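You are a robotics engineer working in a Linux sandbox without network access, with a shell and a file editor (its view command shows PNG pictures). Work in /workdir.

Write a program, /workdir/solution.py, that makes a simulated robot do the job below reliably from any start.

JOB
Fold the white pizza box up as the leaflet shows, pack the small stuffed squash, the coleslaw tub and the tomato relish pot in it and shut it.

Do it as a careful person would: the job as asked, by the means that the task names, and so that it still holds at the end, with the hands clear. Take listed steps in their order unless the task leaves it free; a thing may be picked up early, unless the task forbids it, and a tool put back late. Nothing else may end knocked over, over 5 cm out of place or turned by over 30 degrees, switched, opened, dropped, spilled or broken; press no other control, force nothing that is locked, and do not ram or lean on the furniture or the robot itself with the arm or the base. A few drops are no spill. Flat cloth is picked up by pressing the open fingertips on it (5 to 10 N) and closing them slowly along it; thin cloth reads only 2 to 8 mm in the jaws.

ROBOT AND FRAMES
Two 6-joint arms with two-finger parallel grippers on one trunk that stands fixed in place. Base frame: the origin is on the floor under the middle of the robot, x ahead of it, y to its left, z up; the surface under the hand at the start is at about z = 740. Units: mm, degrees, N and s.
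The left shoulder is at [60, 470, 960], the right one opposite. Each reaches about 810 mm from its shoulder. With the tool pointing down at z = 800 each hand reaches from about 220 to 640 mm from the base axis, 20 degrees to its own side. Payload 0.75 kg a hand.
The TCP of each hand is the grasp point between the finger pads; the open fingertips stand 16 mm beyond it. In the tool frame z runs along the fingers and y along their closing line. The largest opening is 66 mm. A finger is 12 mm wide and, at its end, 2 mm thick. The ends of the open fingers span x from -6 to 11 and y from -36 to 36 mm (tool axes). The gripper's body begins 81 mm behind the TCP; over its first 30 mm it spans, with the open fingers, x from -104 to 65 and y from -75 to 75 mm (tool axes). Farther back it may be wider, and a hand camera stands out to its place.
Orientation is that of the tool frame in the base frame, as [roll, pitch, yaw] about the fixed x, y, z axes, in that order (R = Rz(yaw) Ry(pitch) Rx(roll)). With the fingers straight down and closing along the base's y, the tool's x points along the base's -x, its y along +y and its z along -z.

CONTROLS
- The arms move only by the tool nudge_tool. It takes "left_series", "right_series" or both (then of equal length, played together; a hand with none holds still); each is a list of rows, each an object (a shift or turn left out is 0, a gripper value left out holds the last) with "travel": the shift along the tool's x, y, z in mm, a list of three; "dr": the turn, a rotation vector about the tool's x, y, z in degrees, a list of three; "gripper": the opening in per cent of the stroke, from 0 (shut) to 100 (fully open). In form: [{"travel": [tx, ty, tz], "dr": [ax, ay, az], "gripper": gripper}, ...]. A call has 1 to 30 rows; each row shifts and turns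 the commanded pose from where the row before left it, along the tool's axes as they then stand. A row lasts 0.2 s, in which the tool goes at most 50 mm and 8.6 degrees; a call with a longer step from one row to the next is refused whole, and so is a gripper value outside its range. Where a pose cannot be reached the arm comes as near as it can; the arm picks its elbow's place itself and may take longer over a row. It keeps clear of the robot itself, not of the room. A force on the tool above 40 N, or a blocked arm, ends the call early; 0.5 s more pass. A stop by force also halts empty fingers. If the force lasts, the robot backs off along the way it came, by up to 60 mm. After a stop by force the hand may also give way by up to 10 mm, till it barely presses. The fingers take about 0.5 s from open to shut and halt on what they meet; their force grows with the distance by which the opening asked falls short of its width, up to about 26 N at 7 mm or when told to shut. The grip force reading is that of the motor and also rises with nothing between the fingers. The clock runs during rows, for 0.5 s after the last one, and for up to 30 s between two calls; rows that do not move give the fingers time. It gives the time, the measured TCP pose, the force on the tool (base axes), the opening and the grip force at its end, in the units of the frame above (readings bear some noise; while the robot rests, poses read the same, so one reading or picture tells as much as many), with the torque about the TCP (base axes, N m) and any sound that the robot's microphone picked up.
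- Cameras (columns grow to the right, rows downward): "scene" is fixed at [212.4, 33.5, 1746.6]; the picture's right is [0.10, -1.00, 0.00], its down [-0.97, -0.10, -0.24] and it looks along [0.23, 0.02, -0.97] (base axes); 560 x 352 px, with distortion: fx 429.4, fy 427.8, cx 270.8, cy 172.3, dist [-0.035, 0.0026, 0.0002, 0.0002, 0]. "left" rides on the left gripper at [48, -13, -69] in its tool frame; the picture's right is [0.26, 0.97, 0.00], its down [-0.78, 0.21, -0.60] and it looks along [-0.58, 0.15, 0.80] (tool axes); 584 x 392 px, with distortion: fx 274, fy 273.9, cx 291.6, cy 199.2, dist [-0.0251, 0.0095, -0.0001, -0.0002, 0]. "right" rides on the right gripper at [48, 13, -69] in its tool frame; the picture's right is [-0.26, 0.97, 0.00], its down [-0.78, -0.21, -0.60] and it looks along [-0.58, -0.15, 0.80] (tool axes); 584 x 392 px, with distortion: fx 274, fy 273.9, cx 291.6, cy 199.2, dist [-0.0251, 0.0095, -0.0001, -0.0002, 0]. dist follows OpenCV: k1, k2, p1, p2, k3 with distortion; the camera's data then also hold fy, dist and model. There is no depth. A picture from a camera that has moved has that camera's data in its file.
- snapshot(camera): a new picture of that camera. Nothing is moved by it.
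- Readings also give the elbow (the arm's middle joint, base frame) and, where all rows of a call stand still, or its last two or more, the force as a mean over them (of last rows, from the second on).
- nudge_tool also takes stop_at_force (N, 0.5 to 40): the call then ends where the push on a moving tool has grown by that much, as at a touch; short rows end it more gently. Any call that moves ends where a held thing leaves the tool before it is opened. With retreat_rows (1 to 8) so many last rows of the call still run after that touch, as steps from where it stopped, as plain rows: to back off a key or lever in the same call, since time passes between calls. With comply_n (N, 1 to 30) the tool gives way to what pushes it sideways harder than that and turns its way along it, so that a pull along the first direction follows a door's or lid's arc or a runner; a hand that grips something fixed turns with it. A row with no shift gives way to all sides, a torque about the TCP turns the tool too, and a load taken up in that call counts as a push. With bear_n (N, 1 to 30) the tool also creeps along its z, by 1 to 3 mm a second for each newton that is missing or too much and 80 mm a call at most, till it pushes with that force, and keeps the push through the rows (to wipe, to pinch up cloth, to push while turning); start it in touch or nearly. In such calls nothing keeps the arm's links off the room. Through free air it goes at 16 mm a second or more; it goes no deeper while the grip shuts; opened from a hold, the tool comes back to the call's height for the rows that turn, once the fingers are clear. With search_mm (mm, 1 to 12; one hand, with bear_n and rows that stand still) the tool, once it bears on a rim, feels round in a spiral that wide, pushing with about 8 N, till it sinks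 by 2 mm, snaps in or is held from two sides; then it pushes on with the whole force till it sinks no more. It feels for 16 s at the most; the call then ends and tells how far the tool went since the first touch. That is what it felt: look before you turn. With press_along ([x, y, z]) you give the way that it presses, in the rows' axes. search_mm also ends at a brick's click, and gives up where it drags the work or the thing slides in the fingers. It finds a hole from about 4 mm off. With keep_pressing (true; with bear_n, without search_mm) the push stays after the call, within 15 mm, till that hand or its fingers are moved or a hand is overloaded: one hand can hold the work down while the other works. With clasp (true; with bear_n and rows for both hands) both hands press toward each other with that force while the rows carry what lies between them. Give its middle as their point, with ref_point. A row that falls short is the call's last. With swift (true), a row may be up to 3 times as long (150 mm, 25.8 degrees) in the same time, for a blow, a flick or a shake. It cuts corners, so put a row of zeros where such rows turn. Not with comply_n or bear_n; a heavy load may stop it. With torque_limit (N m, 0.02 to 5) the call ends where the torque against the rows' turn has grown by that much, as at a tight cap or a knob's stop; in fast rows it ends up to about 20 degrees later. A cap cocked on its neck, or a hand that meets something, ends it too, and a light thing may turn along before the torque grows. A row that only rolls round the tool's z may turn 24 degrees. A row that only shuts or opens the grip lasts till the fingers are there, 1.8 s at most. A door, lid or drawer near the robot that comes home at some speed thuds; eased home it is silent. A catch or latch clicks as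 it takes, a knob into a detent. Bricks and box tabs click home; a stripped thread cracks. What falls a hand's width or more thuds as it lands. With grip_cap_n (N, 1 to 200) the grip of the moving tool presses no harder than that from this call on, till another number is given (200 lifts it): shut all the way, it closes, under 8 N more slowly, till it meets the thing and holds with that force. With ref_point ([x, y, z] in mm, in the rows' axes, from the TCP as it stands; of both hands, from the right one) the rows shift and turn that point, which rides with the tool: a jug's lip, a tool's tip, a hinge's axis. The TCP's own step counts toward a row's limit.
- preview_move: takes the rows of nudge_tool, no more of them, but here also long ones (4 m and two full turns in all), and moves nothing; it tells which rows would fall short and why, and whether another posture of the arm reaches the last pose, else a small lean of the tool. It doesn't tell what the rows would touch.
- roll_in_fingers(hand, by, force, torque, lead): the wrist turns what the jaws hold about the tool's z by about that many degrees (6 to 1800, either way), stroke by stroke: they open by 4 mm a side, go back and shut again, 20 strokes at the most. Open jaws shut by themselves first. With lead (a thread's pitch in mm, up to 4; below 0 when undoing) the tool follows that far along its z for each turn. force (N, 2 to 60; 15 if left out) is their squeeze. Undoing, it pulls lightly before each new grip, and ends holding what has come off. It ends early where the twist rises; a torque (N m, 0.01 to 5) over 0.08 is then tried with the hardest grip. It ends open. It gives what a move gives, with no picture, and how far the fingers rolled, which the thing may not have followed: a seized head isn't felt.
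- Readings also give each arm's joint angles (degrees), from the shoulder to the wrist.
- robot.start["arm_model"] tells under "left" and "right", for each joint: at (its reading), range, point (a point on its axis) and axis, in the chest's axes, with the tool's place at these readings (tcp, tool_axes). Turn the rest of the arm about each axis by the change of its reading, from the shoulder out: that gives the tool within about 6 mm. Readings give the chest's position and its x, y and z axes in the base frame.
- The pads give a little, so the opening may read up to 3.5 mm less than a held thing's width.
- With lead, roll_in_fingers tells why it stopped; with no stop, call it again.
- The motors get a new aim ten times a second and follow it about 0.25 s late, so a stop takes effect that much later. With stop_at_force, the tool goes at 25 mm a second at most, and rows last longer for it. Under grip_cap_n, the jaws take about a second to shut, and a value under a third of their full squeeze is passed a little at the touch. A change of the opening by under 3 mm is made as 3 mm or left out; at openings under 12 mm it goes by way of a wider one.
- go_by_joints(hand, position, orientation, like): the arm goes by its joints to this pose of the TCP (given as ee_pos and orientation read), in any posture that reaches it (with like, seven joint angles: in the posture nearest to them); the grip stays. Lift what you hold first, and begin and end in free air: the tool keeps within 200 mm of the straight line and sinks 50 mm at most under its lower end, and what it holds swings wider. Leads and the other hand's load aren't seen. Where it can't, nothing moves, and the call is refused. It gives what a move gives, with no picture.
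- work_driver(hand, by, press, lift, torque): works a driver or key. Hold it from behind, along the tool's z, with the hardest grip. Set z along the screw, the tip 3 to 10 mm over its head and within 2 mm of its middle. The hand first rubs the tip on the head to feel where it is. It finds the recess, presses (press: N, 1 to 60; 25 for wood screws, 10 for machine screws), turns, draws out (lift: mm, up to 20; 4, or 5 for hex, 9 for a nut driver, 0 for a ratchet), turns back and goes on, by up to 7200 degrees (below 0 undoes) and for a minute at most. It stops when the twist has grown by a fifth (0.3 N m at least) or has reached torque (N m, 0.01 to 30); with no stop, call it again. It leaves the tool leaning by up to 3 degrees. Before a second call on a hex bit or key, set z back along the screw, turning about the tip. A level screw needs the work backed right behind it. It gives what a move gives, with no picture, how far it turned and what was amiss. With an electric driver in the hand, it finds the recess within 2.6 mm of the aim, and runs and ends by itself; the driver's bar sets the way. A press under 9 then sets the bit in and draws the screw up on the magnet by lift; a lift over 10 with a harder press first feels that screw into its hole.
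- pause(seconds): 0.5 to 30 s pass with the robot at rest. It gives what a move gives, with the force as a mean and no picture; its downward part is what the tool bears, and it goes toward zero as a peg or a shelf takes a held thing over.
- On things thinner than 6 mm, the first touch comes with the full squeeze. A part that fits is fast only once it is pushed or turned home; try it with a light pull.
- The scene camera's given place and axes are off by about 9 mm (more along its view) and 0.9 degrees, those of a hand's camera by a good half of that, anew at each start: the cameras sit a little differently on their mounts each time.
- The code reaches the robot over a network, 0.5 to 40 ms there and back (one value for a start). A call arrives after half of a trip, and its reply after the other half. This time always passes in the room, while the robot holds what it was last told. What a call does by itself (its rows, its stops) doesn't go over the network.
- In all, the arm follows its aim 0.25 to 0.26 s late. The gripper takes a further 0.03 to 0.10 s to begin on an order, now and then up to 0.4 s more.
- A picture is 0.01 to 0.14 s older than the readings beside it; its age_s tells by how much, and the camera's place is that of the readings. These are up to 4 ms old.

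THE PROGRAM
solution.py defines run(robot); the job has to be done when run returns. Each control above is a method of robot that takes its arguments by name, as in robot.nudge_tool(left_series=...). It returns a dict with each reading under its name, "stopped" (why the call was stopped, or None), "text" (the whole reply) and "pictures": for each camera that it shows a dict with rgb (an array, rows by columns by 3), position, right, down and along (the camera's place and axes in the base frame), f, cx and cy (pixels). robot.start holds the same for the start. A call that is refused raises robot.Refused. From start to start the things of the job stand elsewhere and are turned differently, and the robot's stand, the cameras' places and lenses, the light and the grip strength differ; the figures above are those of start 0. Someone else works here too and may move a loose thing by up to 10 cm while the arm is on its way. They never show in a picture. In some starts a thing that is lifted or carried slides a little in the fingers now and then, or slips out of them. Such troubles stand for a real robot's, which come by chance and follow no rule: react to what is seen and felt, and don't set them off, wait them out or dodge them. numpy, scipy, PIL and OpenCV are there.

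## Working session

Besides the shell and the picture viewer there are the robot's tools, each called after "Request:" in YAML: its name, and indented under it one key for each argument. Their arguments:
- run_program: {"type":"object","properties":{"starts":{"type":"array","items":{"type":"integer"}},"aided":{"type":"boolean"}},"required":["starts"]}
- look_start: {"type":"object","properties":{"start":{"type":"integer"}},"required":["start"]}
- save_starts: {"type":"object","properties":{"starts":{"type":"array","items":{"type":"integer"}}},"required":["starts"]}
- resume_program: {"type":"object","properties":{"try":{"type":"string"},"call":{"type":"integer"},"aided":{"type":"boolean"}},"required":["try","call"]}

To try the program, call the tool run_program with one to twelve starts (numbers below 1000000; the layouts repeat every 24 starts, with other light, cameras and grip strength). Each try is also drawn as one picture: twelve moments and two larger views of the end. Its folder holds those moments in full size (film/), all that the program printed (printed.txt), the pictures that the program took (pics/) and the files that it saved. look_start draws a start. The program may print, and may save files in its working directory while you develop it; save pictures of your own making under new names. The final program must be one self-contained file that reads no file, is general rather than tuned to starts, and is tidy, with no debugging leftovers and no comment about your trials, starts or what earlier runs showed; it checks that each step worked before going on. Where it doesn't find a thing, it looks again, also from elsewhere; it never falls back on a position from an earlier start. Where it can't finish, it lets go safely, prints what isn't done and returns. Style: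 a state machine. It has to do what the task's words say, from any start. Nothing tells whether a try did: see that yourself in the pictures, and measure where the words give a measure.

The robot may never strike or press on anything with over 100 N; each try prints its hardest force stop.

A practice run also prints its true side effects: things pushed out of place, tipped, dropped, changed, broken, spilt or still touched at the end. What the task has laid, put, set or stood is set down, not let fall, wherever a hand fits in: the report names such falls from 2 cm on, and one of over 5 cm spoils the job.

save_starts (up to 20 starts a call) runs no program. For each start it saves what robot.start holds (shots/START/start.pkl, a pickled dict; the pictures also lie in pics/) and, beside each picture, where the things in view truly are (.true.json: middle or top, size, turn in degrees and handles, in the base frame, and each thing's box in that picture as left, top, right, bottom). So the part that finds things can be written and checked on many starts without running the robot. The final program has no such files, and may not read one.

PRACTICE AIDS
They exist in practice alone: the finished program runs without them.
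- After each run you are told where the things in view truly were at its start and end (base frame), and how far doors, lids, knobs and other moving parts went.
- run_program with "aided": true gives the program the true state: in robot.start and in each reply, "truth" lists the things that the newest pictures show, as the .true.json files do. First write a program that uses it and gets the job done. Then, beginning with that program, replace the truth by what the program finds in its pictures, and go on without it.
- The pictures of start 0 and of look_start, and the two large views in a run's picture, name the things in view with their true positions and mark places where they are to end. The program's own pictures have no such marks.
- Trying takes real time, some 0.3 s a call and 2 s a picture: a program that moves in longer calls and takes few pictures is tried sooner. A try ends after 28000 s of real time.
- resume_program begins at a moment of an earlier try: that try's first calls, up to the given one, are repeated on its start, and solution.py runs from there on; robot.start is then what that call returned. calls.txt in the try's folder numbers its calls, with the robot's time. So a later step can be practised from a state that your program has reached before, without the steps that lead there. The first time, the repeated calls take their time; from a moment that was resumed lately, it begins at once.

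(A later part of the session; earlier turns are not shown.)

Request:
run_program:
  starts: [1,31,9,18,11,26,27,28,29,8,37,16]
  aided: true

```text
start 1: the program ran to its end; ended at 1381 s after 785 calls; force stops 1, the hardest at 40 N; side effects: none; picture: runs/092_start1/film.png
truly, at the start (base frame, mm): white pizza box middle [479.0, -153.0, 741.0], turned -169.0 degrees; small stuffed squash middle [706.0, 208.0, 768.0], turned -76.0 degrees; white pizza box inside top [480.0, -154.0, 743.0], turned -169.0 degrees; coleslaw tub middle [590.0, 180.0, 769.0], turned -76.0 degrees; tomato relish pot middle [515.0, 162.0, 765.0], turned -76.0 degrees; white pizza box right side middle [356.0, -177.0, 741.0], turned to 0.0 degrees (shut 90.0, open 0.0); white pizza box right front ear middle [334.0, -67.0, 741.0], turned to -0.0 degrees (shut 90.0, open 0.0); white pizza box right back ear middle [378.0, -286.0, 741.0], turned to 0.0 degrees (shut 90.0, open 0.0); white pizza box front wall middle [458.0, -44.0, 741.0], turned to -0.0 degrees (shut 90.0, open 0.0); white pizza box wall top middle [452.0, -16.0, 741.0], turned to -0.0 degrees (shut 90.0, open 0.0); white pizza box back wall middle [501.0, -262.0, 741.0], turned to -0.0 degrees (shut 90.0, open 0.0); white pizza box inner wall middle [447.0, 11.0, 741.0], turned to -0.0 degrees (shut 90.0, open 0.0); white pizza box left side middle [603.0, -128.0, 741.0], turned to 0.0 degrees (shut 90.0, open 0.0); white pizza box left front ear middle [581.0, -18.0, 741.0], turned to -0.0 degrees (shut 90.0, open 0.0); white pizza box right lid wing middle [409.0, -392.0, 741.0], turned to 0.0 degrees (shut 90.0, open 0.0); white pizza box lid middle [522.0, -366.0, 741.0], turned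 to 0.0 degrees (shut 90.0, open 0.0)
truly, at the end (base frame, mm): white pizza box middle [441.0, -121.0, 741.0], turned 122.0 degrees; small stuffed squash middle [397.0, -68.0, 761.0], turned 123.0 degrees; white pizza box inside top [439.0, -122.0, 743.0], turned 122.0 degrees; coleslaw tub middle [469.0, -105.0, 762.0], turned -146.0 degrees; tomato relish pot middle [378.0, -142.0, 758.0], turned 167.0 degrees; white pizza box left back ear middle [408.0, -227.0, 765.0], turned to 90.3 degrees (shut 90.0, open 0.0); white pizza box left lid wing middle [490.0, -206.0, 769.0], turned to 88.1 degrees (shut 90.0, open 0.0); white pizza box left side middle [493.0, -207.0, 766.0], turned to 91.5 degrees (shut 90.0, open 0.0); white pizza box back wall middle [367.0, -167.0, 766.0], turned to 90.0 degrees (shut 90.0, open 0.0)
truly, parts that move: white pizza box right side turns from 90 (shut) to 0 (open) degrees: 0 at the start, 0 to 148.1 on the way, 91 at the end; white pizza box right front ear turns from 90 (shut) to 0 (open) degrees: -0 at the start, -27.8 to 125.8 on the way, 89.7 at the end; white pizza box right back ear turns from 90 (shut) to 0 (open) degrees: 0 at the start, -27.9 to 172 on the way, 90 at the end; white pizza box front wall turns from 90 (shut) to 0 (open) degrees: -0 at the start, -0.2 to 90.5 on the way, 89.6 at the end; white pizza box wall top turns from 90 (shut) to 0 (open) degrees: -0 at the start, -0 to 144.4 on the way, 77 at the end; white pizza box back wall turns from 90 (shut) to 0 (open) degrees: -0 at the start, -0.3 to 90.5 on the way, 90 at the end; white pizza box inner wall turns from 90 (shut) to 0 (open) degrees: -0 at the start, -2.2 to 106.2 on the way, 101.9 at the end; white pizza box left side turns from 90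 (shut) to 0 (open) degrees: 0 at the start, 0 to 146 on the way, 91.5 at the end

start 31: the program ran to its end; ended at 1088 s after 521 calls; force stops 8, the hardest at 52 N; side effects: none; picture: runs/092_start31/film.png
truly, at the start (base frame, mm): white pizza box middle [320.0, -24.0, 741.0], turned 179.0 degrees; small stuffed squash middle [415.0, 276.0, 768.0], turned 88.0 degrees; white pizza box inside top [319.0, -26.0, 743.0], turned 179.0 degrees; coleslaw tub middle [535.0, 273.0, 769.0], turned 88.0 degrees; tomato relish pot middle [612.0, 271.0, 765.0], turned 88.0 degrees; cherry cheese board middle [490.0, 274.0, 745.0], turned 88.0 degrees; white pizza box right side middle [193.0, -22.0, 741.0], turned to -0.0 degrees (shut 90.0, open 0.0); white pizza box back wall middle [318.0, -135.0, 741.0], turned to -0.0 degrees (shut 90.0, open 0.0); white pizza box front wall middle [322.0, 87.0, 741.0], turned to -0.0 degrees (shut 90.0, open 0.0); white pizza box right back ear middle [192.0, -132.0, 741.0], turned to 0.0 degrees (shut 90.0, open 0.0); white pizza box inner wall middle [323.0, 143.0, 741.0], turned to -0.0 degrees (shut 90.0, open 0.0); white pizza box right front ear middle [196.0, 91.0, 741.0], turned to -0.0 degrees (shut 90.0, open 0.0); white pizza box wall top middle [322.0, 115.0, 741.0], turned to -0.0 degrees (shut 90.0, open 0.0); white pizza box left side middle [446.0, -26.0, 741.0], turned to 0.0 degrees (shut 90.0, open 0.0); white pizza box left back ear middle [443.0, -137.0, 741.0], turned to 0.0 degrees (shut 90.0, open 0.0); white pizza box left front ear middle [448.0, 86.0, 741.0], turned to -0.0 degrees (shut 90.0, open 0.0)
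truly, at the end (base frame, mm): white pizza box middle [-51.0, -899.0, 62.0], turned 35.0 degrees; small stuffed squash middle [415.0, 276.0, 768.0], turned 88.0 degrees; coleslaw tub middle [535.0, 273.0, 769.0], turned 88.0 degrees; tomato relish pot middle [612.0, 271.0, 765.0], turned 88.0 degrees; checked napkin middle [553.0, -719.0, 761.0], its own corners [[643.0, -661.0, 741.0], [606.0, -754.0, 741.0], [575.0, -820.0, 741.0], [431.0, -714.0, 741.0]], 24% lying open; cherry cheese board middle [490.0, 274.0, 745.0], turned 88.0 degrees
truly, parts that move: white pizza box right side turns from 90 (shut) to 0 (open) degrees: -0 at the start, -0 to 144.4 on the way, 81.5 at the end; white pizza box back wall turns from 90 (shut) to 0 (open) degrees: -0 at the start, -3 to 1 on the way, -2.7 at the end; white pizza box front wall turns from 90 (shut) to 0 (open) degrees: -0 at the start, -0.2 to 90.7 on the way, 35.9 at the end; white pizza box right back ear turns from 90 (shut) to 0 (open) degrees: 0 at the start, -18.9 to 119.2 on the way, 66 at the end; white pizza box inner wall turns from 90 (shut) to 0 (open) degrees: -0 at the start, -2.5 to 37.4 on the way, 16.3 at the end; white pizza box right front ear turns from 90 (shut) to 0 (open) degrees: -0 at the start, -18.6 to 121.9 on the way, 74.6 at the end; white pizza box wall top turns from 90 (shut) to 0 (open) degrees: -0 at the start, -0.1 to 148.4 on the way, 60.3 at the end; white pizza box left side turns from 90 (shut) to 0 (open) degrees: 0 at the start, 0 to 148.2 on the way, 83 at the end

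start 9: the program ran to its end; ended at 912 s after 558 calls; force stops 0; side effects: none; picture: runs/092_start9/film.png
truly, at the start (base frame, mm): white pizza box middle [440.0, -197.0, 741.0], turned 166.0 degrees; small stuffed squash middle [475.0, 66.0, 768.0], turned -94.0 degrees; white pizza box inside top [439.0, -198.0, 743.0], turned 166.0 degrees; coleslaw tub middle [355.0, 74.0, 769.0], turned -94.0 degrees; tomato relish pot middle [279.0, 79.0, 765.0], turned -94.0 degrees; white pizza box right back ear middle [291.0, -273.0, 741.0], turned to 0.0 degrees (shut 90.0, open 0.0); white pizza box right side middle [317.0, -166.0, 741.0], turned to 0.0 degrees (shut 90.0, open 0.0); white pizza box back wall middle [413.0, -305.0, 741.0], turned to -0.0 degrees (shut 90.0, open 0.0); cherry cheese board middle [400.0, 71.0, 745.0], turned -94.0 degrees; white pizza box right lid wing middle [273.0, -382.0, 741.0], turned to 0.0 degrees (shut 90.0, open 0.0); white pizza box lid middle [387.0, -407.0, 741.0], turned to 0.0 degrees (shut 90.0, open 0.0); white pizza box right front ear middle [345.0, -57.0, 741.0], turned to -0.0 degrees (shut 90.0, open 0.0); white pizza box front wall middle [467.0, -89.0, 741.0], turned to -0.0 degrees (shut 90.0, open 0.0); white pizza box left back ear middle [535.0, -335.0, 741.0], turned to 0.0 degrees (shut 90.0, open 0.0); white pizza box left side middle [562.0, -227.0, 741.0], turned to 0.0 degrees (shut 90.0, open 0.0); white pizza box wall top middle [474.0, -62.0, 741.0], turned to -0.0 degrees (shut 90.0, open 0.0)
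truly, at the end (base frame, mm): white pizza box middle [330.0, -116.0, 741.0], turned 177.0 degrees; small stuffed squash middle [287.0, -125.0, 761.0], turned 177.0 degrees; white pizza box inside top [330.0, -118.0, 743.0], turned 177.0 degrees; coleslaw tub middle [356.0, 74.0, 769.0], turned -94.0 degrees; tomato relish pot middle [279.0, 79.0, 765.0], turned -94.0 degrees; white pizza box lid flap middle [322.0, -246.0, 937.0], turned to 103.7 degrees (shut 90.0, open 0.0); white pizza box lid middle [322.0, -251.0, 858.0], turned to 31.0 degrees (shut 90.0, open 0.0); white pizza box left lid wing middle [434.0, -246.0, 864.0], turned to 40.0 degrees (shut 90.0, open 0.0); white pizza box right lid wing middle [211.0, -233.0, 864.0], turned to 40.5 degrees (shut 90.0, open 0.0); white pizza box back wall middle [324.0, -219.0, 760.0], turned to 48.1 degrees (shut 90.0, open 0.0); white pizza box left back ear middle [400.0, -200.0, 766.0], turned to 98.9 degrees (shut 90.0, open 0.0); white pizza box right back ear middle [251.0, -191.0, 767.0], turned to 98.1 degrees (shut 90.0, open 0.0); pizza box leaflet middle [691.0, -351.0, 873.0], turned -95.0 degrees
truly, parts that move: white pizza box right back ear turns from 90 (shut) to 0 (open) degrees: 0 at the start, -27.9 to 171.2 on the way, 98.1 at the end; white pizza box right side turns from 90 (shut) to 0 (open) degrees: 0 at the start, 0 to 148.1 on the way, 88.9 at the end; white pizza box back wall turns from 90 (shut) to 0 (open) degrees: -0 at the start, -0.4 to 87.5 on the way, 48.1 at the end; white pizza box right lid wing turns from 90 (shut) to 0 (open) degrees: 0 at the start, 0 to 90.8 on the way, 40.5 at the end; white pizza box lid turns from 90 (shut) to 0 (open) degrees: 0 at the start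, -0.5 to 57.1 on the way, 31 at the end; white pizza box right front ear turns from 90 (shut) to 0 (open) degrees: -0 at the start, -27.8 to 125.8 on the way, 89.6 at the end; white pizza box front wall turns from 90 (shut) to 0 (open) degrees: -0 at the start, -0.2 to 90.6 on the way, 89.4 at the end; white pizza box left back ear turns from 90 (shut) to 0 (open) degrees: 0 at the start, -27.4 to 168.6 on the way, 98.9 at the end

start 18: the program ran to its end; ended at 1035 s after 596 calls; force stops 0; side effects: none; picture: runs/092_start18/film.png
truly, at the start (base frame, mm): white pizza box middle [511.0, -321.0, 741.0], turned -171.0 degrees; small stuffed squash middle [597.0, 101.0, 768.0], turned -54.0 degrees; white pizza box inside top [511.0, -322.0, 743.0], turned -171.0 degrees; coleslaw tub middle [501.0, 30.0, 769.0], turned -54.0 degrees; tomato relish pot middle [439.0, -15.0, 765.0], turned -54.0 degrees; white pizza box right side middle [386.0, -340.0, 741.0], turned to 0.0 degrees (shut 90.0, open 0.0); white pizza box right front ear middle [370.0, -228.0, 741.0], turned to -0.0 degrees (shut 90.0, open 0.0); white pizza box right back ear middle [403.0, -449.0, 741.0], turned to 0.0 degrees (shut 90.0, open 0.0); white pizza box front wall middle [494.0, -211.0, 741.0], turned to -0.0 degrees (shut 90.0, open 0.0); white pizza box wall top middle [490.0, -183.0, 741.0], turned to -0.0 degrees (shut 90.0, open 0.0); white pizza box back wall middle [528.0, -431.0, 741.0], turned to -0.0 degrees (shut 90.0, open 0.0); white pizza box inner wall middle [486.0, -156.0, 741.0], turned to -0.0 degrees (shut 90.0, open 0.0); white pizza box right lid wing middle [429.0, -556.0, 741.0], turned to 0.0 degrees (shut 90.0, open 0.0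); white pizza box left side middle [636.0, -302.0, 741.0], turned to 0.0 degrees (shut 90.0, open 0.0); white pizza box left front ear middle [619.0, -191.0, 741.0], turned to -0.0 degrees (shut 90.0, open 0.0); white pizza box lid middle [544.0, -535.0, 741.0], turned to 0.0 degrees (shut 90.0, open 0.0)
truly, at the end (base frame, mm): white pizza box middle [396.0, -170.0, 741.0], turned 120.0 degrees; small stuffed squash middle [364.0, -138.0, 761.0], turned 119.0 degrees; white pizza box inside top [394.0, -171.0, 743.0], turned 120.0 degrees; coleslaw tub middle [431.0, -197.0, 762.0], turned 104.0 degrees; tomato relish pot middle [376.0, -231.0, 758.0], turned 101.0 degrees; white pizza box left back ear middle [364.0, -274.0, 765.0], turned to 98.1 degrees (shut 90.0, open 0.0); white pizza box left lid wing middle [442.0, -256.0, 768.0], turned to 88.0 degrees (shut 90.0, open 0.0); white pizza box left side middle [447.0, -258.0, 766.0], turned to 91.1 degrees (shut 90.0, open 0.0); white pizza box back wall middle [321.0, -214.0, 766.0], turned to 89.5 degrees (shut 90.0, open 0.0); white pizza box lid middle [391.0, -173.0, 787.0], turned to 93.2 degrees (shut 90.0, open 0.0)
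truly, parts that move: white pizza box right side turns from 90 (shut) to 0 (open) degrees: 0 at the start, 0 to 147.6 on the way, 90.9 at the end; white pizza box right front ear turns from 90 (shut) to 0 (open) degrees: -0 at the start, -27.3 to 126.6 on the way, 89.6 at the end; white pizza box right back ear turns from 90 (shut) to 0 (open) degrees: 0 at the start, -27.7 to 169.8 on the way, 97.8 at the end; white pizza box front wall turns from 90 (shut) to 0 (open) degrees: -0 at the start, -0.2 to 90.6 on the way, 89.5 at the end; white pizza box wall top turns from 90 (shut) to 0 (open) degrees: -0 at the start, -0 to 141.6 on the way, 94.9 at the end; white pizza box back wall turns from 90 (shut) to 0 (open) degrees: -0 at the start, -1.1 to 90.7 on the way, 89.5 at the end; white pizza box inner wall turns from 90 (shut) to 0 (open) degrees: -0 at the start, -2.4 to 100.9 on the way, 84.3 at the end; white pizza box right lid wing turns from 90 (shut) to 0 (open) degrees: 0 at the start, 0 to 93.7 on the way, 88 at the end

start 11: the program ran to its end; ended at 1028 s after 624 calls; force stops 2, the hardest at 40 N; side effects: none; picture: runs/092_start11/film.png
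truly, at the start (base frame, mm): white pizza box middle [427.0, -154.0, 741.0], turned 176.0 degrees; small stuffed squash middle [672.0, 142.0, 768.0], turned -87.0 degrees; white pizza box inside top [426.0, -156.0, 743.0], turned 176.0 degrees; coleslaw tub middle [552.0, 136.0, 769.0], turned -87.0 degrees; tomato relish pot middle [475.0, 132.0, 765.0], turned -87.0 degrees; white pizza box back wall middle [418.0, -265.0, 741.0], turned to -0.0 degrees (shut 90.0, open 0.0); white pizza box right side middle [301.0, -145.0, 741.0], turned to 0.0 degrees (shut 90.0, open 0.0); white pizza box right back ear middle [293.0, -255.0, 741.0], turned to 0.0 degrees (shut 90.0, open 0.0); white pizza box inner wall middle [439.0, 12.0, 741.0], turned to -0.0 degrees (shut 90.0, open 0.0); white pizza box lid middle [410.0, -371.0, 741.0], turned to 0.0 degrees (shut 90.0, open 0.0); white pizza box front wall middle [435.0, -43.0, 741.0], turned to -0.0 degrees (shut 90.0, open 0.0); white pizza box right lid wing middle [294.0, -365.0, 741.0], turned to 0.0 degrees (shut 90.0, open 0.0); white pizza box right front ear middle [309.0, -33.0, 741.0], turned to -0.0 degrees (shut 90.0, open 0.0); white pizza box left side middle [552.0, -164.0, 741.0], turned to 0.0 degrees (shut 90.0, open 0.0); white pizza box left back ear middle [544.0, -274.0, 741.0], turned to 0.0 degrees (shut 90.0, open 0.0); white pizza box wall top middle [437.0, -15.0, 741.0], turned to -0.0 degrees (shut 90.0, open 0.0)
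truly, at the end (base frame, mm): white pizza box middle [387.0, -84.0, 741.0], turned 135.0 degrees; small stuffed squash middle [346.0, -58.0, 761.0], turned 135.0 degrees; white pizza box inside top [386.0, -86.0, 743.0], turned 135.0 degrees; coleslaw tub middle [432.0, -93.0, 762.0], turned -148.0 degrees; tomato relish pot middle [386.0, -146.0, 758.0], turned 173.0 degrees; white pizza box left back ear middle [383.0, -193.0, 765.0], turned to 96.9 degrees (shut 90.0, open 0.0); checked napkin middle [603.0, -805.0, 760.0], its own corners [[695.0, -762.0, 741.0], [656.0, -854.0, 741.0], [617.0, -921.0, 756.0], [504.0, -683.0, 741.0]], 30% lying open
truly, parts that move: white pizza box back wall turns from 90 (shut) to 0 (open) degrees: -0 at the start, -0.4 to 90.7 on the way, 90.7 at the end; white pizza box right side turns from 90 (shut) to 0 (open) degrees: 0 at the start, 0 to 143.9 on the way, 91.1 at the end; white pizza box right back ear turns from 90 (shut) to 0 (open) degrees: 0 at the start, -17.5 to 166.5 on the way, 97.4 at the end; white pizza box inner wall turns from 90 (shut) to 0 (open) degrees: -0 at the start, -2.6 to 108.2 on the way, 95.4 at the end; white pizza box lid turns from 90 (shut) to 0 (open) degrees: 0 at the start, -0.6 to 91.5 on the way, 91.5 at the end; white pizza box front wall turns from 90 (shut) to 0 (open) degrees: -0 at the start, -0.2 to 91.7 on the way, 89.5 at the end; white pizza box right lid wing turns from 90 (shut) to 0 (open) degrees: 0 at the start, 0 to 94.3 on the way, 88 at the end; white pizza box right front ear turns from 90 (shut) to 0 (open) degrees: -0 at the start, -17.2 to 128.4 on the way, 89.6 at the end

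start 26: the program ran to its end; ended at 1758 s after 852 calls; force stops 1, the hardest at 42 N; side effects: check napkin was pushed out of place; picture: runs/092_start26/film.png
truly, at the start (base frame, mm): white pizza box middle [383.0, -87.0, 741.0], turned 176.0 degrees; small stuffed squash middle [542.0, 233.0, 768.0], turned -89.0 degrees; white pizza box inside top [383.0, -88.0, 743.0], turned 176.0 degrees; coleslaw tub middle [422.0, 231.0, 769.0], turned -89.0 degrees; tomato relish pot middle [345.0, 229.0, 765.0], turned -89.0 degrees; white pizza box right side middle [258.0, -78.0, 741.0], turned to 0.0 degrees (shut 90.0, open 0.0); white pizza box right front ear middle [266.0, 34.0, 741.0], turned to -0.0 degrees (shut 90.0, open 0.0); cherry cheese board middle [467.0, 231.0, 745.0], turned -89.0 degrees; white pizza box front wall middle [391.0, 24.0, 741.0], turned to -0.0 degrees (shut 90.0, open 0.0); white pizza box right back ear middle [250.0, -188.0, 741.0], turned to 0.0 degrees (shut 90.0, open 0.0); white pizza box wall top middle [393.0, 52.0, 741.0], turned to -0.0 degrees (shut 90.0, open 0.0); white pizza box back wall middle [376.0, -198.0, 741.0], turned to -0.0 degrees (shut 90.0, open 0.0); white pizza box inner wall middle [395.0, 80.0, 741.0], turned to -0.0 degrees (shut 90.0, open 0.0); white pizza box left side middle [509.0, -95.0, 741.0], turned to 0.0 degrees (shut 90.0, open 0.0); white pizza box left front ear middle [517.0, 17.0, 741.0], turned to -0.0 degrees (shut 90.0, open 0.0); white pizza box right lid wing middle [253.0, -299.0, 741.0], turned to 0.0 degrees (shut 90.0, open 0.0)
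truly, at the end (base frame, mm): white pizza box middle [608.0, -516.0, 742.0], turned -137.0 degrees; small stuffed squash middle [542.0, 233.0, 768.0], turned -89.0 degrees; white pizza box inside top [609.0, -518.0, 743.0], turned -137.0 degrees; coleslaw tub middle [422.0, 231.0, 769.0], turned -89.0 degrees; tomato relish pot middle [345.0, 229.0, 765.0], turned -89.0 degrees; white pizza box inner wall middle [536.0, -439.0, 787.0], turned to 56.6 degrees (shut 90.0, open 0.0); white pizza box wall top middle [521.0, -424.0, 772.0], turned to 61.6 degrees (shut 90.0, open 0.0); white pizza box front wall middle [535.0, -438.0, 755.0], turned to 33.9 degrees (shut 90.0, open 0.0); white pizza box left front ear middle [602.0, -400.0, 768.0], turned to 78.2 degrees (shut 90.0, open 0.0); white pizza box left side middle [684.0, -446.0, 766.0], turned to 84.9 degrees (shut 90.0, open 0.0); white pizza box right side middle [532.0, -587.0, 766.0], turned to 84.9 degrees (shut 90.0, open 0.0); white pizza box left back ear middle [730.0, -532.0, 768.0], turned to 65.4 degrees (shut 90.0, open 0.0); white pizza box right back ear middle [615.0, -639.0, 768.0], turned to 65.8 degrees (shut 90.0, open 0.0); white pizza box back wall middle [684.0, -598.0, 742.0], turned to -0.2 degrees (shut 90.0, open 0.0); checked napkin middle [785.0, -534.0, 754.0], its own corners [[683.0, -421.0, 751.0], [774.0, -421.0, 751.0], [925.0, -532.0, 741.0], [695.0, -658.0, 744.0]], 39% lying open; pizza box leaflet middle [755.0, -122.0, 873.0], turned -86.0 degrees
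truly, parts that move: white pizza box right side turns from 90 (shut) to 0 (open) degrees: 0 at the start, 0 to 147.2 on the way, 84.9 at the end; white pizza box right front ear turns from 90 (shut) to 0 (open) degrees: -0 at the start, -26.1 to 124.4 on the way, 78.2 at the end; white pizza box front wall turns from 90 (shut) to 0 (open) degrees: -0 at the start, -0.2 to 91.6 on the way, 33.9 at the end; white pizza box right back ear turns from 90 (shut) to 0 (open) degrees: 0 at the start, -26.4 to 119.4 on the way, 65.8 at the end; white pizza box wall top turns from 90 (shut) to 0 (open) degrees: -0 at the start, -0 to 136.7 on the way, 61.6 at the end; white pizza box back wall turns from 90 (shut) to 0 (open) degrees: -0 at the start, -1.1 to 3 on the way, -0.2 at the end; white pizza box inner wall turns from 90 (shut) to 0 (open) degrees: -0 at the start, -2.2 to 108.5 on the way, 56.6 at the end; white pizza box left side turns from 90 (shut) to 0 (open) degrees: 0 at the start, 0 to 147.3 on the way, 84.9 at the end

start 27: the program ran to its end; ended at 1292 s after 725 calls; force stops 1, the hardest at 40 N; side effects: check napkin was pushed out of place; picture: runs/092_start27/film.png
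truly, at the start (base frame, mm): white pizza box middle [396.0, -75.0, 741.0], turned 169.0 degrees; small stuffed squash middle [540.0, 224.0, 768.0], turned -95.0 degrees; white pizza box inside top [396.0, -76.0, 743.0], turned 169.0 degrees; coleslaw tub middle [420.0, 234.0, 769.0], turned -95.0 degrees; tomato relish pot middle [343.0, 241.0, 765.0], turned -95.0 degrees; white pizza box right side middle [273.0, -50.0, 741.0], turned to 0.0 degrees (shut 90.0, open 0.0); white pizza box front wall middle [418.0, 35.0, 741.0], turned to -0.0 degrees (shut 90.0, open 0.0); white pizza box right front ear middle [294.0, 60.0, 741.0], turned to -0.0 degrees (shut 90.0, open 0.0); white pizza box wall top middle [423.0, 62.0, 741.0], turned to -0.0 degrees (shut 90.0, open 0.0); white pizza box back wall middle [375.0, -184.0, 741.0], turned to -0.0 degrees (shut 90.0, open 0.0); white pizza box right back ear middle [251.0, -159.0, 741.0], turned to 0.0 degrees (shut 90.0, open 0.0); white pizza box inner wall middle [429.0, 89.0, 741.0], turned to -0.0 degrees (shut 90.0, open 0.0); white pizza box left side middle [520.0, -99.0, 741.0], turned to 0.0 degrees (shut 90.0, open 0.0); white pizza box left front ear middle [542.0, 11.0, 741.0], turned to -0.0 degrees (shut 90.0, open 0.0); white pizza box left back ear middle [499.0, -207.0, 741.0], turned to 0.0 degrees (shut 90.0, open 0.0); white pizza box lid middle [354.0, -288.0, 741.0], turned to -0.0 degrees (shut 90.0, open 0.0)
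truly, at the end (base frame, mm): white pizza box middle [530.0, 44.0, 741.0], turned 153.0 degrees; small stuffed squash middle [540.0, 224.0, 768.0], turned -95.0 degrees; white pizza box inside top [529.0, 43.0, 743.0], turned 153.0 degrees; coleslaw tub middle [420.0, 234.0, 769.0], turned -95.0 degrees; tomato relish pot middle [343.0, 241.0, 765.0], turned -95.0 degrees; white pizza box wall top middle [567.0, 119.0, 790.0], turned to 90.6 degrees (shut 90.0, open 0.0); white pizza box right front ear middle [502.0, 152.0, 766.0], turned to 89.6 degrees (shut 90.0, open 0.0); white pizza box inner wall middle [566.0, 116.0, 766.0], turned to 88.6 degrees (shut 90.0, open 0.0); white pizza box front wall middle [569.0, 122.0, 766.0], turned to 89.4 degrees (shut 90.0, open 0.0); white pizza box right side middle [439.0, 90.0, 766.0], turned to 89.2 degrees (shut 90.0, open 0.0); cherry cheese board middle [465.0, 231.0, 745.0], turned -95.0 degrees; white pizza box right back ear middle [427.0, 6.0, 766.0], turned to 96.1 degrees (shut 90.0, open 0.0); white pizza box left side middle [621.0, -1.0, 766.0], turned to 89.7 degrees (shut 90.0, open 0.0); white pizza box right lid wing middle [351.0, -70.0, 837.0], turned to 53.1 degrees (shut 90.0, open 0.0); white pizza box back wall middle [482.0, -50.0, 757.0], turned to 38.6 degrees (shut 90.0, open 0.0); white pizza box left back ear middle [560.0, -61.0, 766.0], turned to 95.5 degrees (shut 90.0, open 0.0)
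truly, parts that move: white pizza box right side turns from 90 (shut) to 0 (open) degrees: 0 at the start, 0 to 143.5 on the way, 89.2 at the end; white pizza box front wall turns from 90 (shut) to 0 (open) degrees: -0 at the start, -0.2 to 91.6 on the way, 89.4 at the end; white pizza box right front ear turns from 90 (shut) to 0 (open) degrees: -0 at the start, -16.2 to 126.1 on the way, 89.6 at the end; white pizza box wall top turns from 90 (shut) to 0 (open) degrees: -0 at the start, -0.1 to 131.7 on the way, 90.6 at the end; white pizza box back wall turns from 90 (shut) to 0 (open) degrees: -0 at the start, -1.4 to 86 on the way, 38.6 at the end; white pizza box right back ear turns from 90 (shut) to 0 (open) degrees: 0 at the start, -16.6 to 165.1 on the way, 96.1 at the end; white pizza box inner wall turns from 90 (shut) to 0 (open) degrees: -0 at the start, -2.4 to 103.1 on the way, 88.6 at the end; white pizza box left side turns from 90 (shut) to 0 (open) degrees: 0 at the start, 0 to 144.1 on the way, 89.7 at the end

start 28: the program ran to its end; ended at 1045 s after 623 calls; force stops 3, the hardest at 40 N; side effects: none; picture: runs/092_start28/film.png
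truly, at the start (base frame, mm): white pizza box middle [427.0, -85.0, 741.0], turned 163.0 degrees; small stuffed squash middle [495.0, 248.0, 768.0], turned -71.0 degrees; white pizza box inside top [427.0, -87.0, 743.0], turned 163.0 degrees; coleslaw tub middle [381.0, 209.0, 769.0], turned -71.0 degrees; tomato relish pot middle [308.0, 185.0, 765.0], turned -71.0 degrees; white pizza box right side middle [307.0, -47.0, 741.0], turned to 0.0 degrees (shut 90.0, open 0.0); white pizza box right back ear middle [274.0, -153.0, 741.0], turned to 0.0 degrees (shut 90.0, open 0.0); white pizza box back wall middle [394.0, -191.0, 741.0], turned to -0.0 degrees (shut 90.0, open 0.0); white pizza box right front ear middle [340.0, 60.0, 741.0], turned to -0.0 degrees (shut 90.0, open 0.0); white pizza box front wall middle [460.0, 21.0, 741.0], turned to -0.0 degrees (shut 90.0, open 0.0); cherry cheese board middle [424.0, 224.0, 745.0], turned -71.0 degrees; white pizza box wall top middle [469.0, 48.0, 741.0], turned to -0.0 degrees (shut 90.0, open 0.0); white pizza box right lid wing middle [251.0, -261.0, 741.0], turned to 0.0 degrees (shut 90.0, open 0.0); white pizza box lid middle [362.0, -292.0, 741.0], turned to 0.0 degrees (shut 90.0, open 0.0); white pizza box inner wall middle [477.0, 74.0, 741.0], turned to -0.0 degrees (shut 90.0, open 0.0); white pizza box left side middle [547.0, -123.0, 741.0], turned to 0.0 degrees (shut 90.0, open 0.0)
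truly, at the end (base frame, mm): white pizza box middle [390.0, -141.0, 741.0], turned 119.0 degrees; small stuffed squash middle [361.0, -108.0, 761.0], turned 118.0 degrees; white pizza box inside top [388.0, -142.0, 743.0], turned 119.0 degrees; coleslaw tub middle [435.0, -169.0, 762.0], turned 118.0 degrees; tomato relish pot middle [374.0, -202.0, 758.0], turned 129.0 degrees; checked napkin middle [553.0, -703.0, 760.0], its own corners [[645.0, -662.0, 741.0], [606.0, -754.0, 741.0], [566.0, -821.0, 756.0], [457.0, -594.0, 740.0]], 32% lying open; white pizza box left back ear middle [357.0, -244.0, 765.0], turned to 97.4 degrees (shut 90.0, open 0.0); white pizza box left side middle [439.0, -229.0, 766.0], turned to 91.2 degrees (shut 90.0, open 0.0); cherry cheese board middle [424.0, 224.0, 745.0], turned -71.0 degrees; white pizza box back wall middle [315.0, -183.0, 766.0], turned to 90.2 degrees (shut 90.0, open 0.0)
truly, parts that move: white pizza box right side turns from 90 (shut) to 0 (open) degrees: 0 at the start, 0 to 144.8 on the way, 90.7 at the end; white pizza box right back ear turns from 90 (shut) to 0 (open) degrees: 0 at the start, -19.9 to 168.7 on the way, 99.1 at the end; white pizza box back wall turns from 90 (shut) to 0 (open) degrees: -0 at the start, -0.5 to 90.8 on the way, 90.2 at the end; white pizza box right front ear turns from 90 (shut) to 0 (open) degrees: -0 at the start, -19.6 to 123.6 on the way, 89.6 at the end; white pizza box front wall turns from 90 (shut) to 0 (open) degrees: -0 at the start, -0.2 to 91.7 on the way, 89.4 at the end; white pizza box wall top turns from 90 (shut) to 0 (open) degrees: -0 at the start, -0.1 to 138 on the way, 85.2 at the end; white pizza box right lid wing turns from 90 (shut) to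 0 (open) degrees: 0 at the start, 0 to 94 on the way, 88 at the end; white pizza box lid turns from 90 (shut) to 0 (open) degrees: 0 at the start, -0.3 to 90.2 on the way, 90.2 at the end

start 29: the program ran to its end; ended at 1060 s after 606 calls; force stops 0; side effects: none; picture: runs/092_start29/film.png
truly, at the start (base frame, mm): white pizza box middle [357.0, -168.0, 741.0], turned -178.0 degrees; small stuffed squash middle [456.0, 114.0, 768.0], turned -104.0 degrees; white pizza box inside top [357.0, -170.0, 743.0], turned -178.0 degrees; coleslaw tub middle [340.0, 142.0, 769.0], turned -104.0 degrees; tomato relish pot middle [265.0, 160.0, 765.0], turned -104.0 degrees; cherry cheese board middle [384.0, 131.0, 745.0], turned -104.0 degrees; white pizza box inner wall middle [351.0, -2.0, 741.0], turned to -0.0 degrees (shut 90.0, open 0.0); white pizza box wall top middle [352.0, -29.0, 741.0], turned to -0.0 degrees (shut 90.0, open 0.0); white pizza box right side middle [231.0, -173.0, 741.0], turned to 0.0 degrees (shut 90.0, open 0.0); white pizza box front wall middle [353.0, -57.0, 741.0], turned to -0.0 degrees (shut 90.0, open 0.0); white pizza box right front ear middle [227.0, -61.0, 741.0], turned to -0.0 degrees (shut 90.0, open 0.0); white pizza box back wall middle [361.0, -280.0, 741.0], turned to -0.0 degrees (shut 90.0, open 0.0); white pizza box right back ear middle [235.0, -284.0, 741.0], turned to 0.0 degrees (shut 90.0, open 0.0); white pizza box left side middle [483.0, -164.0, 741.0], turned to 0.0 degrees (shut 90.0, open 0.0); white pizza box left front ear middle [479.0, -51.0, 741.0], turned to -0.0 degrees (shut 90.0, open 0.0); white pizza box left back ear middle [487.0, -274.0, 741.0], turned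 to 0.0 degrees (shut 90.0, open 0.0)
truly, at the end (base frame, mm): white pizza box middle [349.0, -162.0, 741.0], turned 119.0 degrees; small stuffed squash middle [318.0, -126.0, 761.0], turned 119.0 degrees; white pizza box inside top [347.0, -163.0, 743.0], turned 119.0 degrees; coleslaw tub middle [392.0, -185.0, 762.0], turned 109.0 degrees; tomato relish pot middle [331.0, -222.0, 758.0], turned 113.0 degrees; white pizza box left back ear middle [315.0, -265.0, 765.0], turned to 97.3 degrees (shut 90.0, open 0.0); white pizza box left side middle [398.0, -250.0, 766.0], turned to 91.2 degrees (shut 90.0, open 0.0); checked napkin middle [503.0, -803.0, 760.0], its own corners [[595.0, -762.0, 741.0], [556.0, -854.0, 741.0], [517.0, -921.0, 756.0], [406.0, -697.0, 740.0]], 31% lying open; white pizza box back wall middle [273.0, -204.0, 766.0], turned to 90.7 degrees (shut 90.0, open 0.0); white pizza box lid middle [345.0, -164.0, 789.0], turned to 90.3 degrees (shut 90.0, open 0.0)
truly, parts that move: white pizza box inner wall turns from 90 (shut) to 0 (open) degrees: -0 at the start, -2.6 to 105.7 on the way, 95.2 at the end; white pizza box wall top turns from 90 (shut) to 0 (open) degrees: -0 at the start, -0.1 to 133.2 on the way, 83.9 at the end; white pizza box right side turns from 90 (shut) to 0 (open) degrees: 0 at the start, 0 to 146.5 on the way, 91.2 at the end; white pizza box front wall turns from 90 (shut) to 0 (open) degrees: -0 at the start, -0.2 to 90.5 on the way, 89.5 at the end; white pizza box right front ear turns from 90 (shut) to 0 (open) degrees: -0 at the start, -24.2 to 128.8 on the way, 89.8 at the end; white pizza box back wall turns from 90 (shut) to 0 (open) degrees: -0 at the start, -0.8 to 90.7 on the way, 90.7 at the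 end; white pizza box right back ear turns from 90 (shut) to 0 (open) degrees: 0 at the start, -24.5 to 166.3 on the way, 97.4 at the end; white pizza box left side turns from 90 (shut) to 0 (open) degrees: 0 at the start, 0 to 146.9 on the way, 91.2 at the end

start 8: the program ran to its end; ended at 1857 s after 981 calls; force stops 0; side effects: check napkin was pushed out of place; picture: runs/092_start8/film.png
truly, at the start (base frame, mm): white pizza box middle [327.0, -151.0, 741.0], turned -150.0 degrees; small stuffed squash middle [446.0, 137.0, 768.0], turned -95.0 degrees; white pizza box inside top [328.0, -153.0, 743.0], turned -150.0 degrees; coleslaw tub middle [326.0, 146.0, 769.0], turned -95.0 degrees; tomato relish pot middle [249.0, 152.0, 765.0], turned -95.0 degrees; white pizza box back wall middle [383.0, -248.0, 741.0], turned to -0.0 degrees (shut 90.0, open 0.0); white pizza box left back ear middle [492.0, -184.0, 741.0], turned to 0.0 degrees (shut 90.0, open 0.0); white pizza box left side middle [436.0, -88.0, 741.0], turned to 0.0 degrees (shut 90.0, open 0.0); white pizza box right back ear middle [274.0, -310.0, 741.0], turned to 0.0 degrees (shut 90.0, open 0.0); white pizza box right side middle [218.0, -215.0, 741.0], turned to 0.0 degrees (shut 90.0, open 0.0); white pizza box lid middle [436.0, -339.0, 741.0], turned to 0.0 degrees (shut 90.0, open 0.0); white pizza box front wall middle [271.0, -55.0, 741.0], turned to -0.0 degrees (shut 90.0, open 0.0); cherry cheese board middle [371.0, 143.0, 745.0], turned -95.0 degrees; white pizza box left lid wing middle [538.0, -284.0, 741.0], turned to 0.0 degrees (shut 90.0, open 0.0); white pizza box inner wall middle [243.0, -7.0, 741.0], turned to -0.0 degrees (shut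 90.0, open 0.0); white pizza box wall top middle [257.0, -31.0, 741.0], turned to -0.0 degrees (shut 90.0, open 0.0)
truly, at the end (base frame, mm): white pizza box middle [348.0, -147.0, 741.0], turned 124.0 degrees; small stuffed squash middle [319.0, -114.0, 761.0], turned 124.0 degrees; white pizza box inside top [347.0, -148.0, 743.0], turned 124.0 degrees; coleslaw tub middle [395.0, -164.0, 762.0], turned 164.0 degrees; tomato relish pot middle [343.0, -200.0, 758.0], turned -140.0 degrees; white pizza box left back ear middle [325.0, -252.0, 765.0], turned to 100.8 degrees (shut 90.0, open 0.0); white pizza box left side middle [405.0, -231.0, 766.0], turned to 91.1 degrees (shut 90.0, open 0.0); white pizza box back wall middle [276.0, -195.0, 766.0], turned to 90.0 degrees (shut 90.0, open 0.0); white pizza box lid middle [344.0, -150.0, 789.0], turned to 90.9 degrees (shut 90.0, open 0.0)
truly, parts that move: white pizza box back wall turns from 90 (shut) to 0 (open) degrees: -0 at the start, -1.2 to 91.5 on the way, 90 at the end; white pizza box left back ear turns from 90 (shut) to 0 (open) degrees: 0 at the start, -27.2 to 172 on the way, 100.8 at the end; white pizza box left side turns from 90 (shut) to 0 (open) degrees: 0 at the start, 0 to 147.5 on the way, 91.1 at the end; white pizza box right back ear turns from 90 (shut) to 0 (open) degrees: 0 at the start, -24.2 to 171.2 on the way, 100.1 at the end; white pizza box right side turns from 90 (shut) to 0 (open) degrees: 0 at the start, 0 to 146.4 on the way, 90.5 at the end; white pizza box lid turns from 90 (shut) to 0 (open) degrees: 0 at the start, -0.6 to 90.9 on the way, 90.9 at the end; white pizza box front wall turns from 90 (shut) to 0 (open) degrees: -0 at the start, -0.2 to 91.4 on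 the way, 89.4 at the end; white pizza box left lid wing turns from 90 (shut) to 0 (open) degrees: 0 at the start, 0 to 93.4 on the way, 88 at the end

start 37: the program ran to its end; ended at 1038 s after 632 calls; force stops 0; side effects: check napkin was pushed out of place; picture: runs/092_start37/film.png
truly, at the start (base frame, mm): white pizza box middle [411.0, -48.0, 741.0], turned -157.0 degrees; small stuffed squash middle [504.0, 229.0, 768.0], turned -86.0 degrees; white pizza box inside top [412.0, -50.0, 743.0], turned -157.0 degrees; coleslaw tub middle [385.0, 221.0, 769.0], turned -86.0 degrees; tomato relish pot middle [308.0, 216.0, 765.0], turned -86.0 degrees; cherry cheese board middle [430.0, 224.0, 745.0], turned -86.0 degrees; white pizza box right front ear middle [252.0, 7.0, 741.0], turned to -0.0 degrees (shut 90.0, open 0.0); white pizza box right side middle [295.0, -97.0, 741.0], turned to 0.0 degrees (shut 90.0, open 0.0); white pizza box front wall middle [368.0, 54.0, 741.0], turned to -0.0 degrees (shut 90.0, open 0.0); white pizza box inner wall middle [347.0, 105.0, 741.0], turned to -0.0 degrees (shut 90.0, open 0.0); white pizza box wall top middle [357.0, 80.0, 741.0], turned to -0.0 degrees (shut 90.0, open 0.0); white pizza box right back ear middle [338.0, -199.0, 741.0], turned to 0.0 degrees (shut 90.0, open 0.0); white pizza box left front ear middle [484.0, 104.0, 741.0], turned to -0.0 degrees (shut 90.0, open 0.0); white pizza box back wall middle [454.0, -151.0, 741.0], turned to -0.0 degrees (shut 90.0, open 0.0); white pizza box left side middle [528.0, 0.0, 741.0], turned to 0.0 degrees (shut 90.0, open 0.0); white pizza box right lid wing middle [390.0, -297.0, 741.0], turned to 0.0 degrees (shut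 90.0, open 0.0)
truly, at the end (base frame, mm): white pizza box middle [422.0, -149.0, 741.0], turned 119.0 degrees; small stuffed squash middle [398.0, -112.0, 761.0], turned -61.0 degrees; white pizza box inside top [420.0, -150.0, 743.0], turned 119.0 degrees; coleslaw tub middle [463.0, -171.0, 762.0], turned 100.0 degrees; tomato relish pot middle [407.0, -206.0, 758.0], turned 133.0 degrees; checked napkin middle [579.0, -656.0, 757.0], its own corners [[656.0, -652.0, 741.0], [606.0, -752.0, 741.0], [424.0, -706.0, 741.0], [616.0, -473.0, 741.0]], 41% lying open; white pizza box left back ear middle [389.0, -252.0, 766.0], turned to 99.5 degrees (shut 90.0, open 0.0); white pizza box left lid wing middle [468.0, -235.0, 771.0], turned to 87.9 degrees (shut 90.0, open 0.0); white pizza box left side middle [471.0, -238.0, 766.0], turned to 90.0 degrees (shut 90.0, open 0.0); cherry cheese board middle [430.0, 224.0, 745.0], turned -86.0 degrees; white pizza box back wall middle [346.0, -191.0, 766.0], turned to 90.8 degrees (shut 90.0, open 0.0); white pizza box lid middle [418.0, -151.0, 790.0], turned to 89.5 degrees (shut 90.0, open 0.0)
truly, parts that move: white pizza box right front ear turns from 90 (shut) to 0 (open) degrees: -0 at the start, -26.3 to 126.9 on the way, 89.6 at the end; white pizza box right side turns from 90 (shut) to 0 (open) degrees: 0 at the start, 0 to 147.3 on the way, 90.1 at the end; white pizza box front wall turns from 90 (shut) to 0 (open) degrees: -0 at the start, -0.3 to 90.5 on the way, 89.4 at the end; white pizza box inner wall turns from 90 (shut) to 0 (open) degrees: -0 at the start, -2.8 to 109.7 on the way, 92.6 at the end; white pizza box wall top turns from 90 (shut) to 0 (open) degrees: -0 at the start, -0 to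 132.5 on the way, 86.5 at the end; white pizza box right back ear turns from 90 (shut) to 0 (open) degrees: 0 at the start, -26.7 to 172 on the way, 100.8 at the end; white pizza box left front ear turns from 90 (shut) to 0 (open) degrees: -0 at the start, -27.8 to 122.5 on the way, 89.6 at the end; white pizza box back wall turns from 90 (shut) to 0 (open) degrees: -0 at the start, -1.2 to 90.9 on the way, 90.8 at the end

start 16: the program ran to its end; ended at 1767 s after 867 calls; force stops 4, the hardest at 40 N; side effects: check napkin on the floor; check napkin was pushed out of place; picture: runs/092_start16/film.png
truly, at the start (base frame, mm): white pizza box middle [346.0, -91.0, 741.0], turned -173.0 degrees; small stuffed squash middle [453.0, 170.0, 768.0], turned -92.0 degrees; white pizza box inside top [347.0, -93.0, 743.0], turned -173.0 degrees; coleslaw tub middle [333.0, 175.0, 769.0], turned -92.0 degrees; tomato relish pot middle [257.0, 178.0, 765.0], turned -92.0 degrees; cherry cheese board middle [378.0, 173.0, 745.0], turned -92.0 degrees; white pizza box inner wall middle [325.0, 74.0, 741.0], turned to -0.0 degrees (shut 90.0, open 0.0); white pizza box right side middle [221.0, -107.0, 741.0], turned to 0.0 degrees (shut 90.0, open 0.0); white pizza box wall top middle [328.0, 47.0, 741.0], turned to -0.0 degrees (shut 90.0, open 0.0); white pizza box front wall middle [332.0, 19.0, 741.0], turned to -0.0 degrees (shut 90.0, open 0.0); white pizza box right front ear middle [207.0, 4.0, 741.0], turned to -0.0 degrees (shut 90.0, open 0.0); white pizza box back wall middle [361.0, -201.0, 741.0], turned to -0.0 degrees (shut 90.0, open 0.0); white pizza box right back ear middle [236.0, -217.0, 741.0], turned to 0.0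 degrees (shut 90.0, open 0.0); white pizza box left front ear middle [457.0, 37.0, 741.0], turned to -0.0 degrees (shut 90.0, open 0.0); white pizza box left side middle [472.0, -75.0, 741.0], turned to 0.0 degrees (shut 90.0, open 0.0); white pizza box left back ear middle [486.0, -185.0, 741.0], turned to 0.0 degrees (shut 90.0, open 0.0)
truly, at the end (base frame, mm): white pizza box middle [418.0, -495.0, 741.0], turned -174.0 degrees; small stuffed squash middle [453.0, 170.0, 768.0], turned -92.0 degrees; white pizza box inside top [418.0, -497.0, 743.0], turned -174.0 degrees; coleslaw tub middle [333.0, 175.0, 769.0], turned -92.0 degrees; tomato relish pot middle [257.0, 178.0, 765.0], turned -92.0 degrees; white pizza box inner wall middle [406.0, -382.0, 804.0], turned to 8.8 degrees (shut 90.0, open 0.0); white pizza box wall top middle [405.0, -374.0, 778.0], turned to 58.7 degrees (shut 90.0, open 0.0); white pizza box front wall middle [407.0, -391.0, 758.0], turned to 42.1 degrees (shut 90.0, open 0.0); white pizza box right front ear middle [335.0, -417.0, 768.0], turned to 82.0 degrees (shut 90.0, open 0.0); white pizza box left front ear middle [482.0, -400.0, 768.0], turned to 82.2 degrees (shut 90.0, open 0.0); white pizza box right side middle [315.0, -506.0, 766.0], turned to 85.8 degrees (shut 90.0, open 0.0); white pizza box left side middle [521.0, -484.0, 766.0], turned to 86.0 degrees (shut 90.0, open 0.0); white pizza box right back ear middle [351.0, -597.0, 768.0], turned to 66.8 degrees (shut 90.0, open 0.0); white pizza box left back ear middle [506.0, -580.0, 768.0], turned to 66.7 degrees (shut 90.0, open 0.0); white pizza box back wall middle [430.0, -606.0, 742.0], turned to 0.0 degrees (shut 90.0, open 0.0); pizza box leaflet middle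 [667.0, -197.0, 873.0], turned -104.0 degrees
truly, parts that move: white pizza box inner wall turns from 90 (shut) to 0 (open) degrees: -0 at the start, -2 to 23.6 on the way, 8.8 at the end; white pizza box right side turns from 90 (shut) to 0 (open) degrees: 0 at the start, 0 to 148 on the way, 85.8 at the end; white pizza box wall top turns from 90 (shut) to 0 (open) degrees: -0 at the start, -0.1 to 131.6 on the way, 58.7 at the end; white pizza box front wall turns from 90 (shut) to 0 (open) degrees: -0 at the start, -0.2 to 91.6 on the way, 42.1 at the end; white pizza box right front ear turns from 90 (shut) to 0 (open) degrees: -0 at the start, -27.8 to 122.5 on the way, 82 at the end; white pizza box back wall turns from 90 (shut) to 0 (open) degrees: -0 at the start, -0.7 to 0.7 on the way, 0 at the end; white pizza box right back ear turns from 90 (shut) to 0 (open) degrees: 0 at the start, -27.8 to 121.7 on the way, 66.8 at the end; white pizza box left front ear turns from 90 (shut) to 0 (open) degrees: -0 at the start, -27.4 to 124.3 on the way, 82.2 at the end
```

```bash
cd /workdir; cat sum.py; python3 sum.py 092 31 9 | cut -c1-260
```

```text
# sum.py RUN [starts]: one short line for each state visit
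import sys,glob,re
for d in sorted(glob.glob('runs/%s_start*'%sys.argv[1]),key=lambda d:int(d.split('start')[1])):
    if sys.argv[2:] and d.split('start')[1] not in sys.argv[2:]: continue
    o=[]; last=None; cur=None
    for l in open(d+'/out.txt'):
        if l.startswith('=='):
            n,c=l.split()[1],l.split()[3]
            o.append((' %s'%n.upper().split('_')[-1] if n!=last else '')+'|'+c); last=n
        elif l.startswith(' STEP'):
            m=re.search(r"STEP (\w+) (.*) margin (\S+)",l); c=re.search(r"'crease': '(\w+)'",l); cur=c and c[1]
            if m[1]=='Clasp' or m[1]=='Press': cur='l'
            o.append((c and c[1] or m[1][:3])+('!'+m[3] if int(m[3])<25 else ''))
        elif l.startswith(' CARRY'): m=re.search(r'CARRY (\w).*-> \[(\S+?)\.\d (\S+?)\.\d\] (\S+)',l); o.append('>%s%s,%s,%s'%m.groups())
        elif l.startswith('  LOOK'):
            if 'FAILED' in l: o.append('?')
            else:
                m=re.search(r'err \[(\S+) (\S+)\] (\S+)',l)
                if m and 'scene' not in l and (max(abs(float(m[1])),abs(float(m[2])))>9 or abs(float(m[3]))>3): o.append('ERR(%s,%s,%s)'%m.groups())
                for n,a,t in re.findall(r'(\w+) (-?\d+)\((-?\d+)\)~',l):
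                    if n==cur or abs(int(a)-int(t))>9: o.append(('%s=%s'%(n,t) if n!=cur else t) +('' if abs(int(a)-int(t))<5 else '[est %s]'%a)) if not o[-1].endswith(']') or n==cur else 0
        elif l.startswith('  SPOT'):
            m=re.search(r'SPOT \d+ (\w).*? (\w\w)\w*( \w+)? (-?\d\.\d\d).*?(err \[(\S+) (\S+)\].*)?$',l.strip()); o.append('%s:%s%s'%(m[2],m[4][1:],'(%.0f,%.0f)'%(float(m[6]),float(m[7])) if m[5] else ''))
        elif l.startswith('  STOP'): o.append('S'+(re.search(r'at (\d+) N',l)[1] if ' N ' in l else 'h'))
        elif l.startswith('PRINT'): o.append('"'+l.split(':')[-1].strip()[:40]+'"')
        elif l.startswith('   heard'): o.append('<'+l[10:].strip()[:24]+'>')
        elif l.startswith(('END','Trace')): o.append('\n  '+l.strip())
    print(d.split('start')[1],' '.join(o).replace(' |','|'))
9  SURVEY|0  SIDES|16 ns 16|31 ns 37|44 ns Sh 72|58 ns 88|73 >S377,-198,-4 fs 16|95 fs 36|110 fs 74|125 fs 87|141  EARS|141 Orb|150 Orb|161 >S443,-218,-26 Orb|180 Orb|190  ROLL|190 >S406,-276,-5 wt 14 14|215 wt 26|229 wt 26 40|244 wt 40 76 76|263  FRONT|263 fw
  END call 558 t 909 cpu 53 ns=89 fs=90 nfe=90 ffe=90 nbe=98 fbe=99 fw=89 wt=84 iw=95 bw=48 l=31 nw=40 fwg=40 fl=104
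31  SURVEY|0  SIDES|16 fs 16|31 fs 36|44 fs 73|59 fs 88|75 >S413,-184,-22 ns 16|98 ns 37|111 ns 74|126 ns 86|142  EARS|142 Orb|152 Orb|163 >S350,-237,-2 Orb|184 Orb|194  ROLL|194 wt 16 16|210 wt 26|224 wt 26 43|238 wt 43 81 81|255  FRONT|255 fw 16|270 fw 30|28
  END call 521 t 1088 cpu 195 ns=82 fs=83 nfe=75 ffe=76 nbe=66 fbe=67 fw=36 wt=60 iw=16
```

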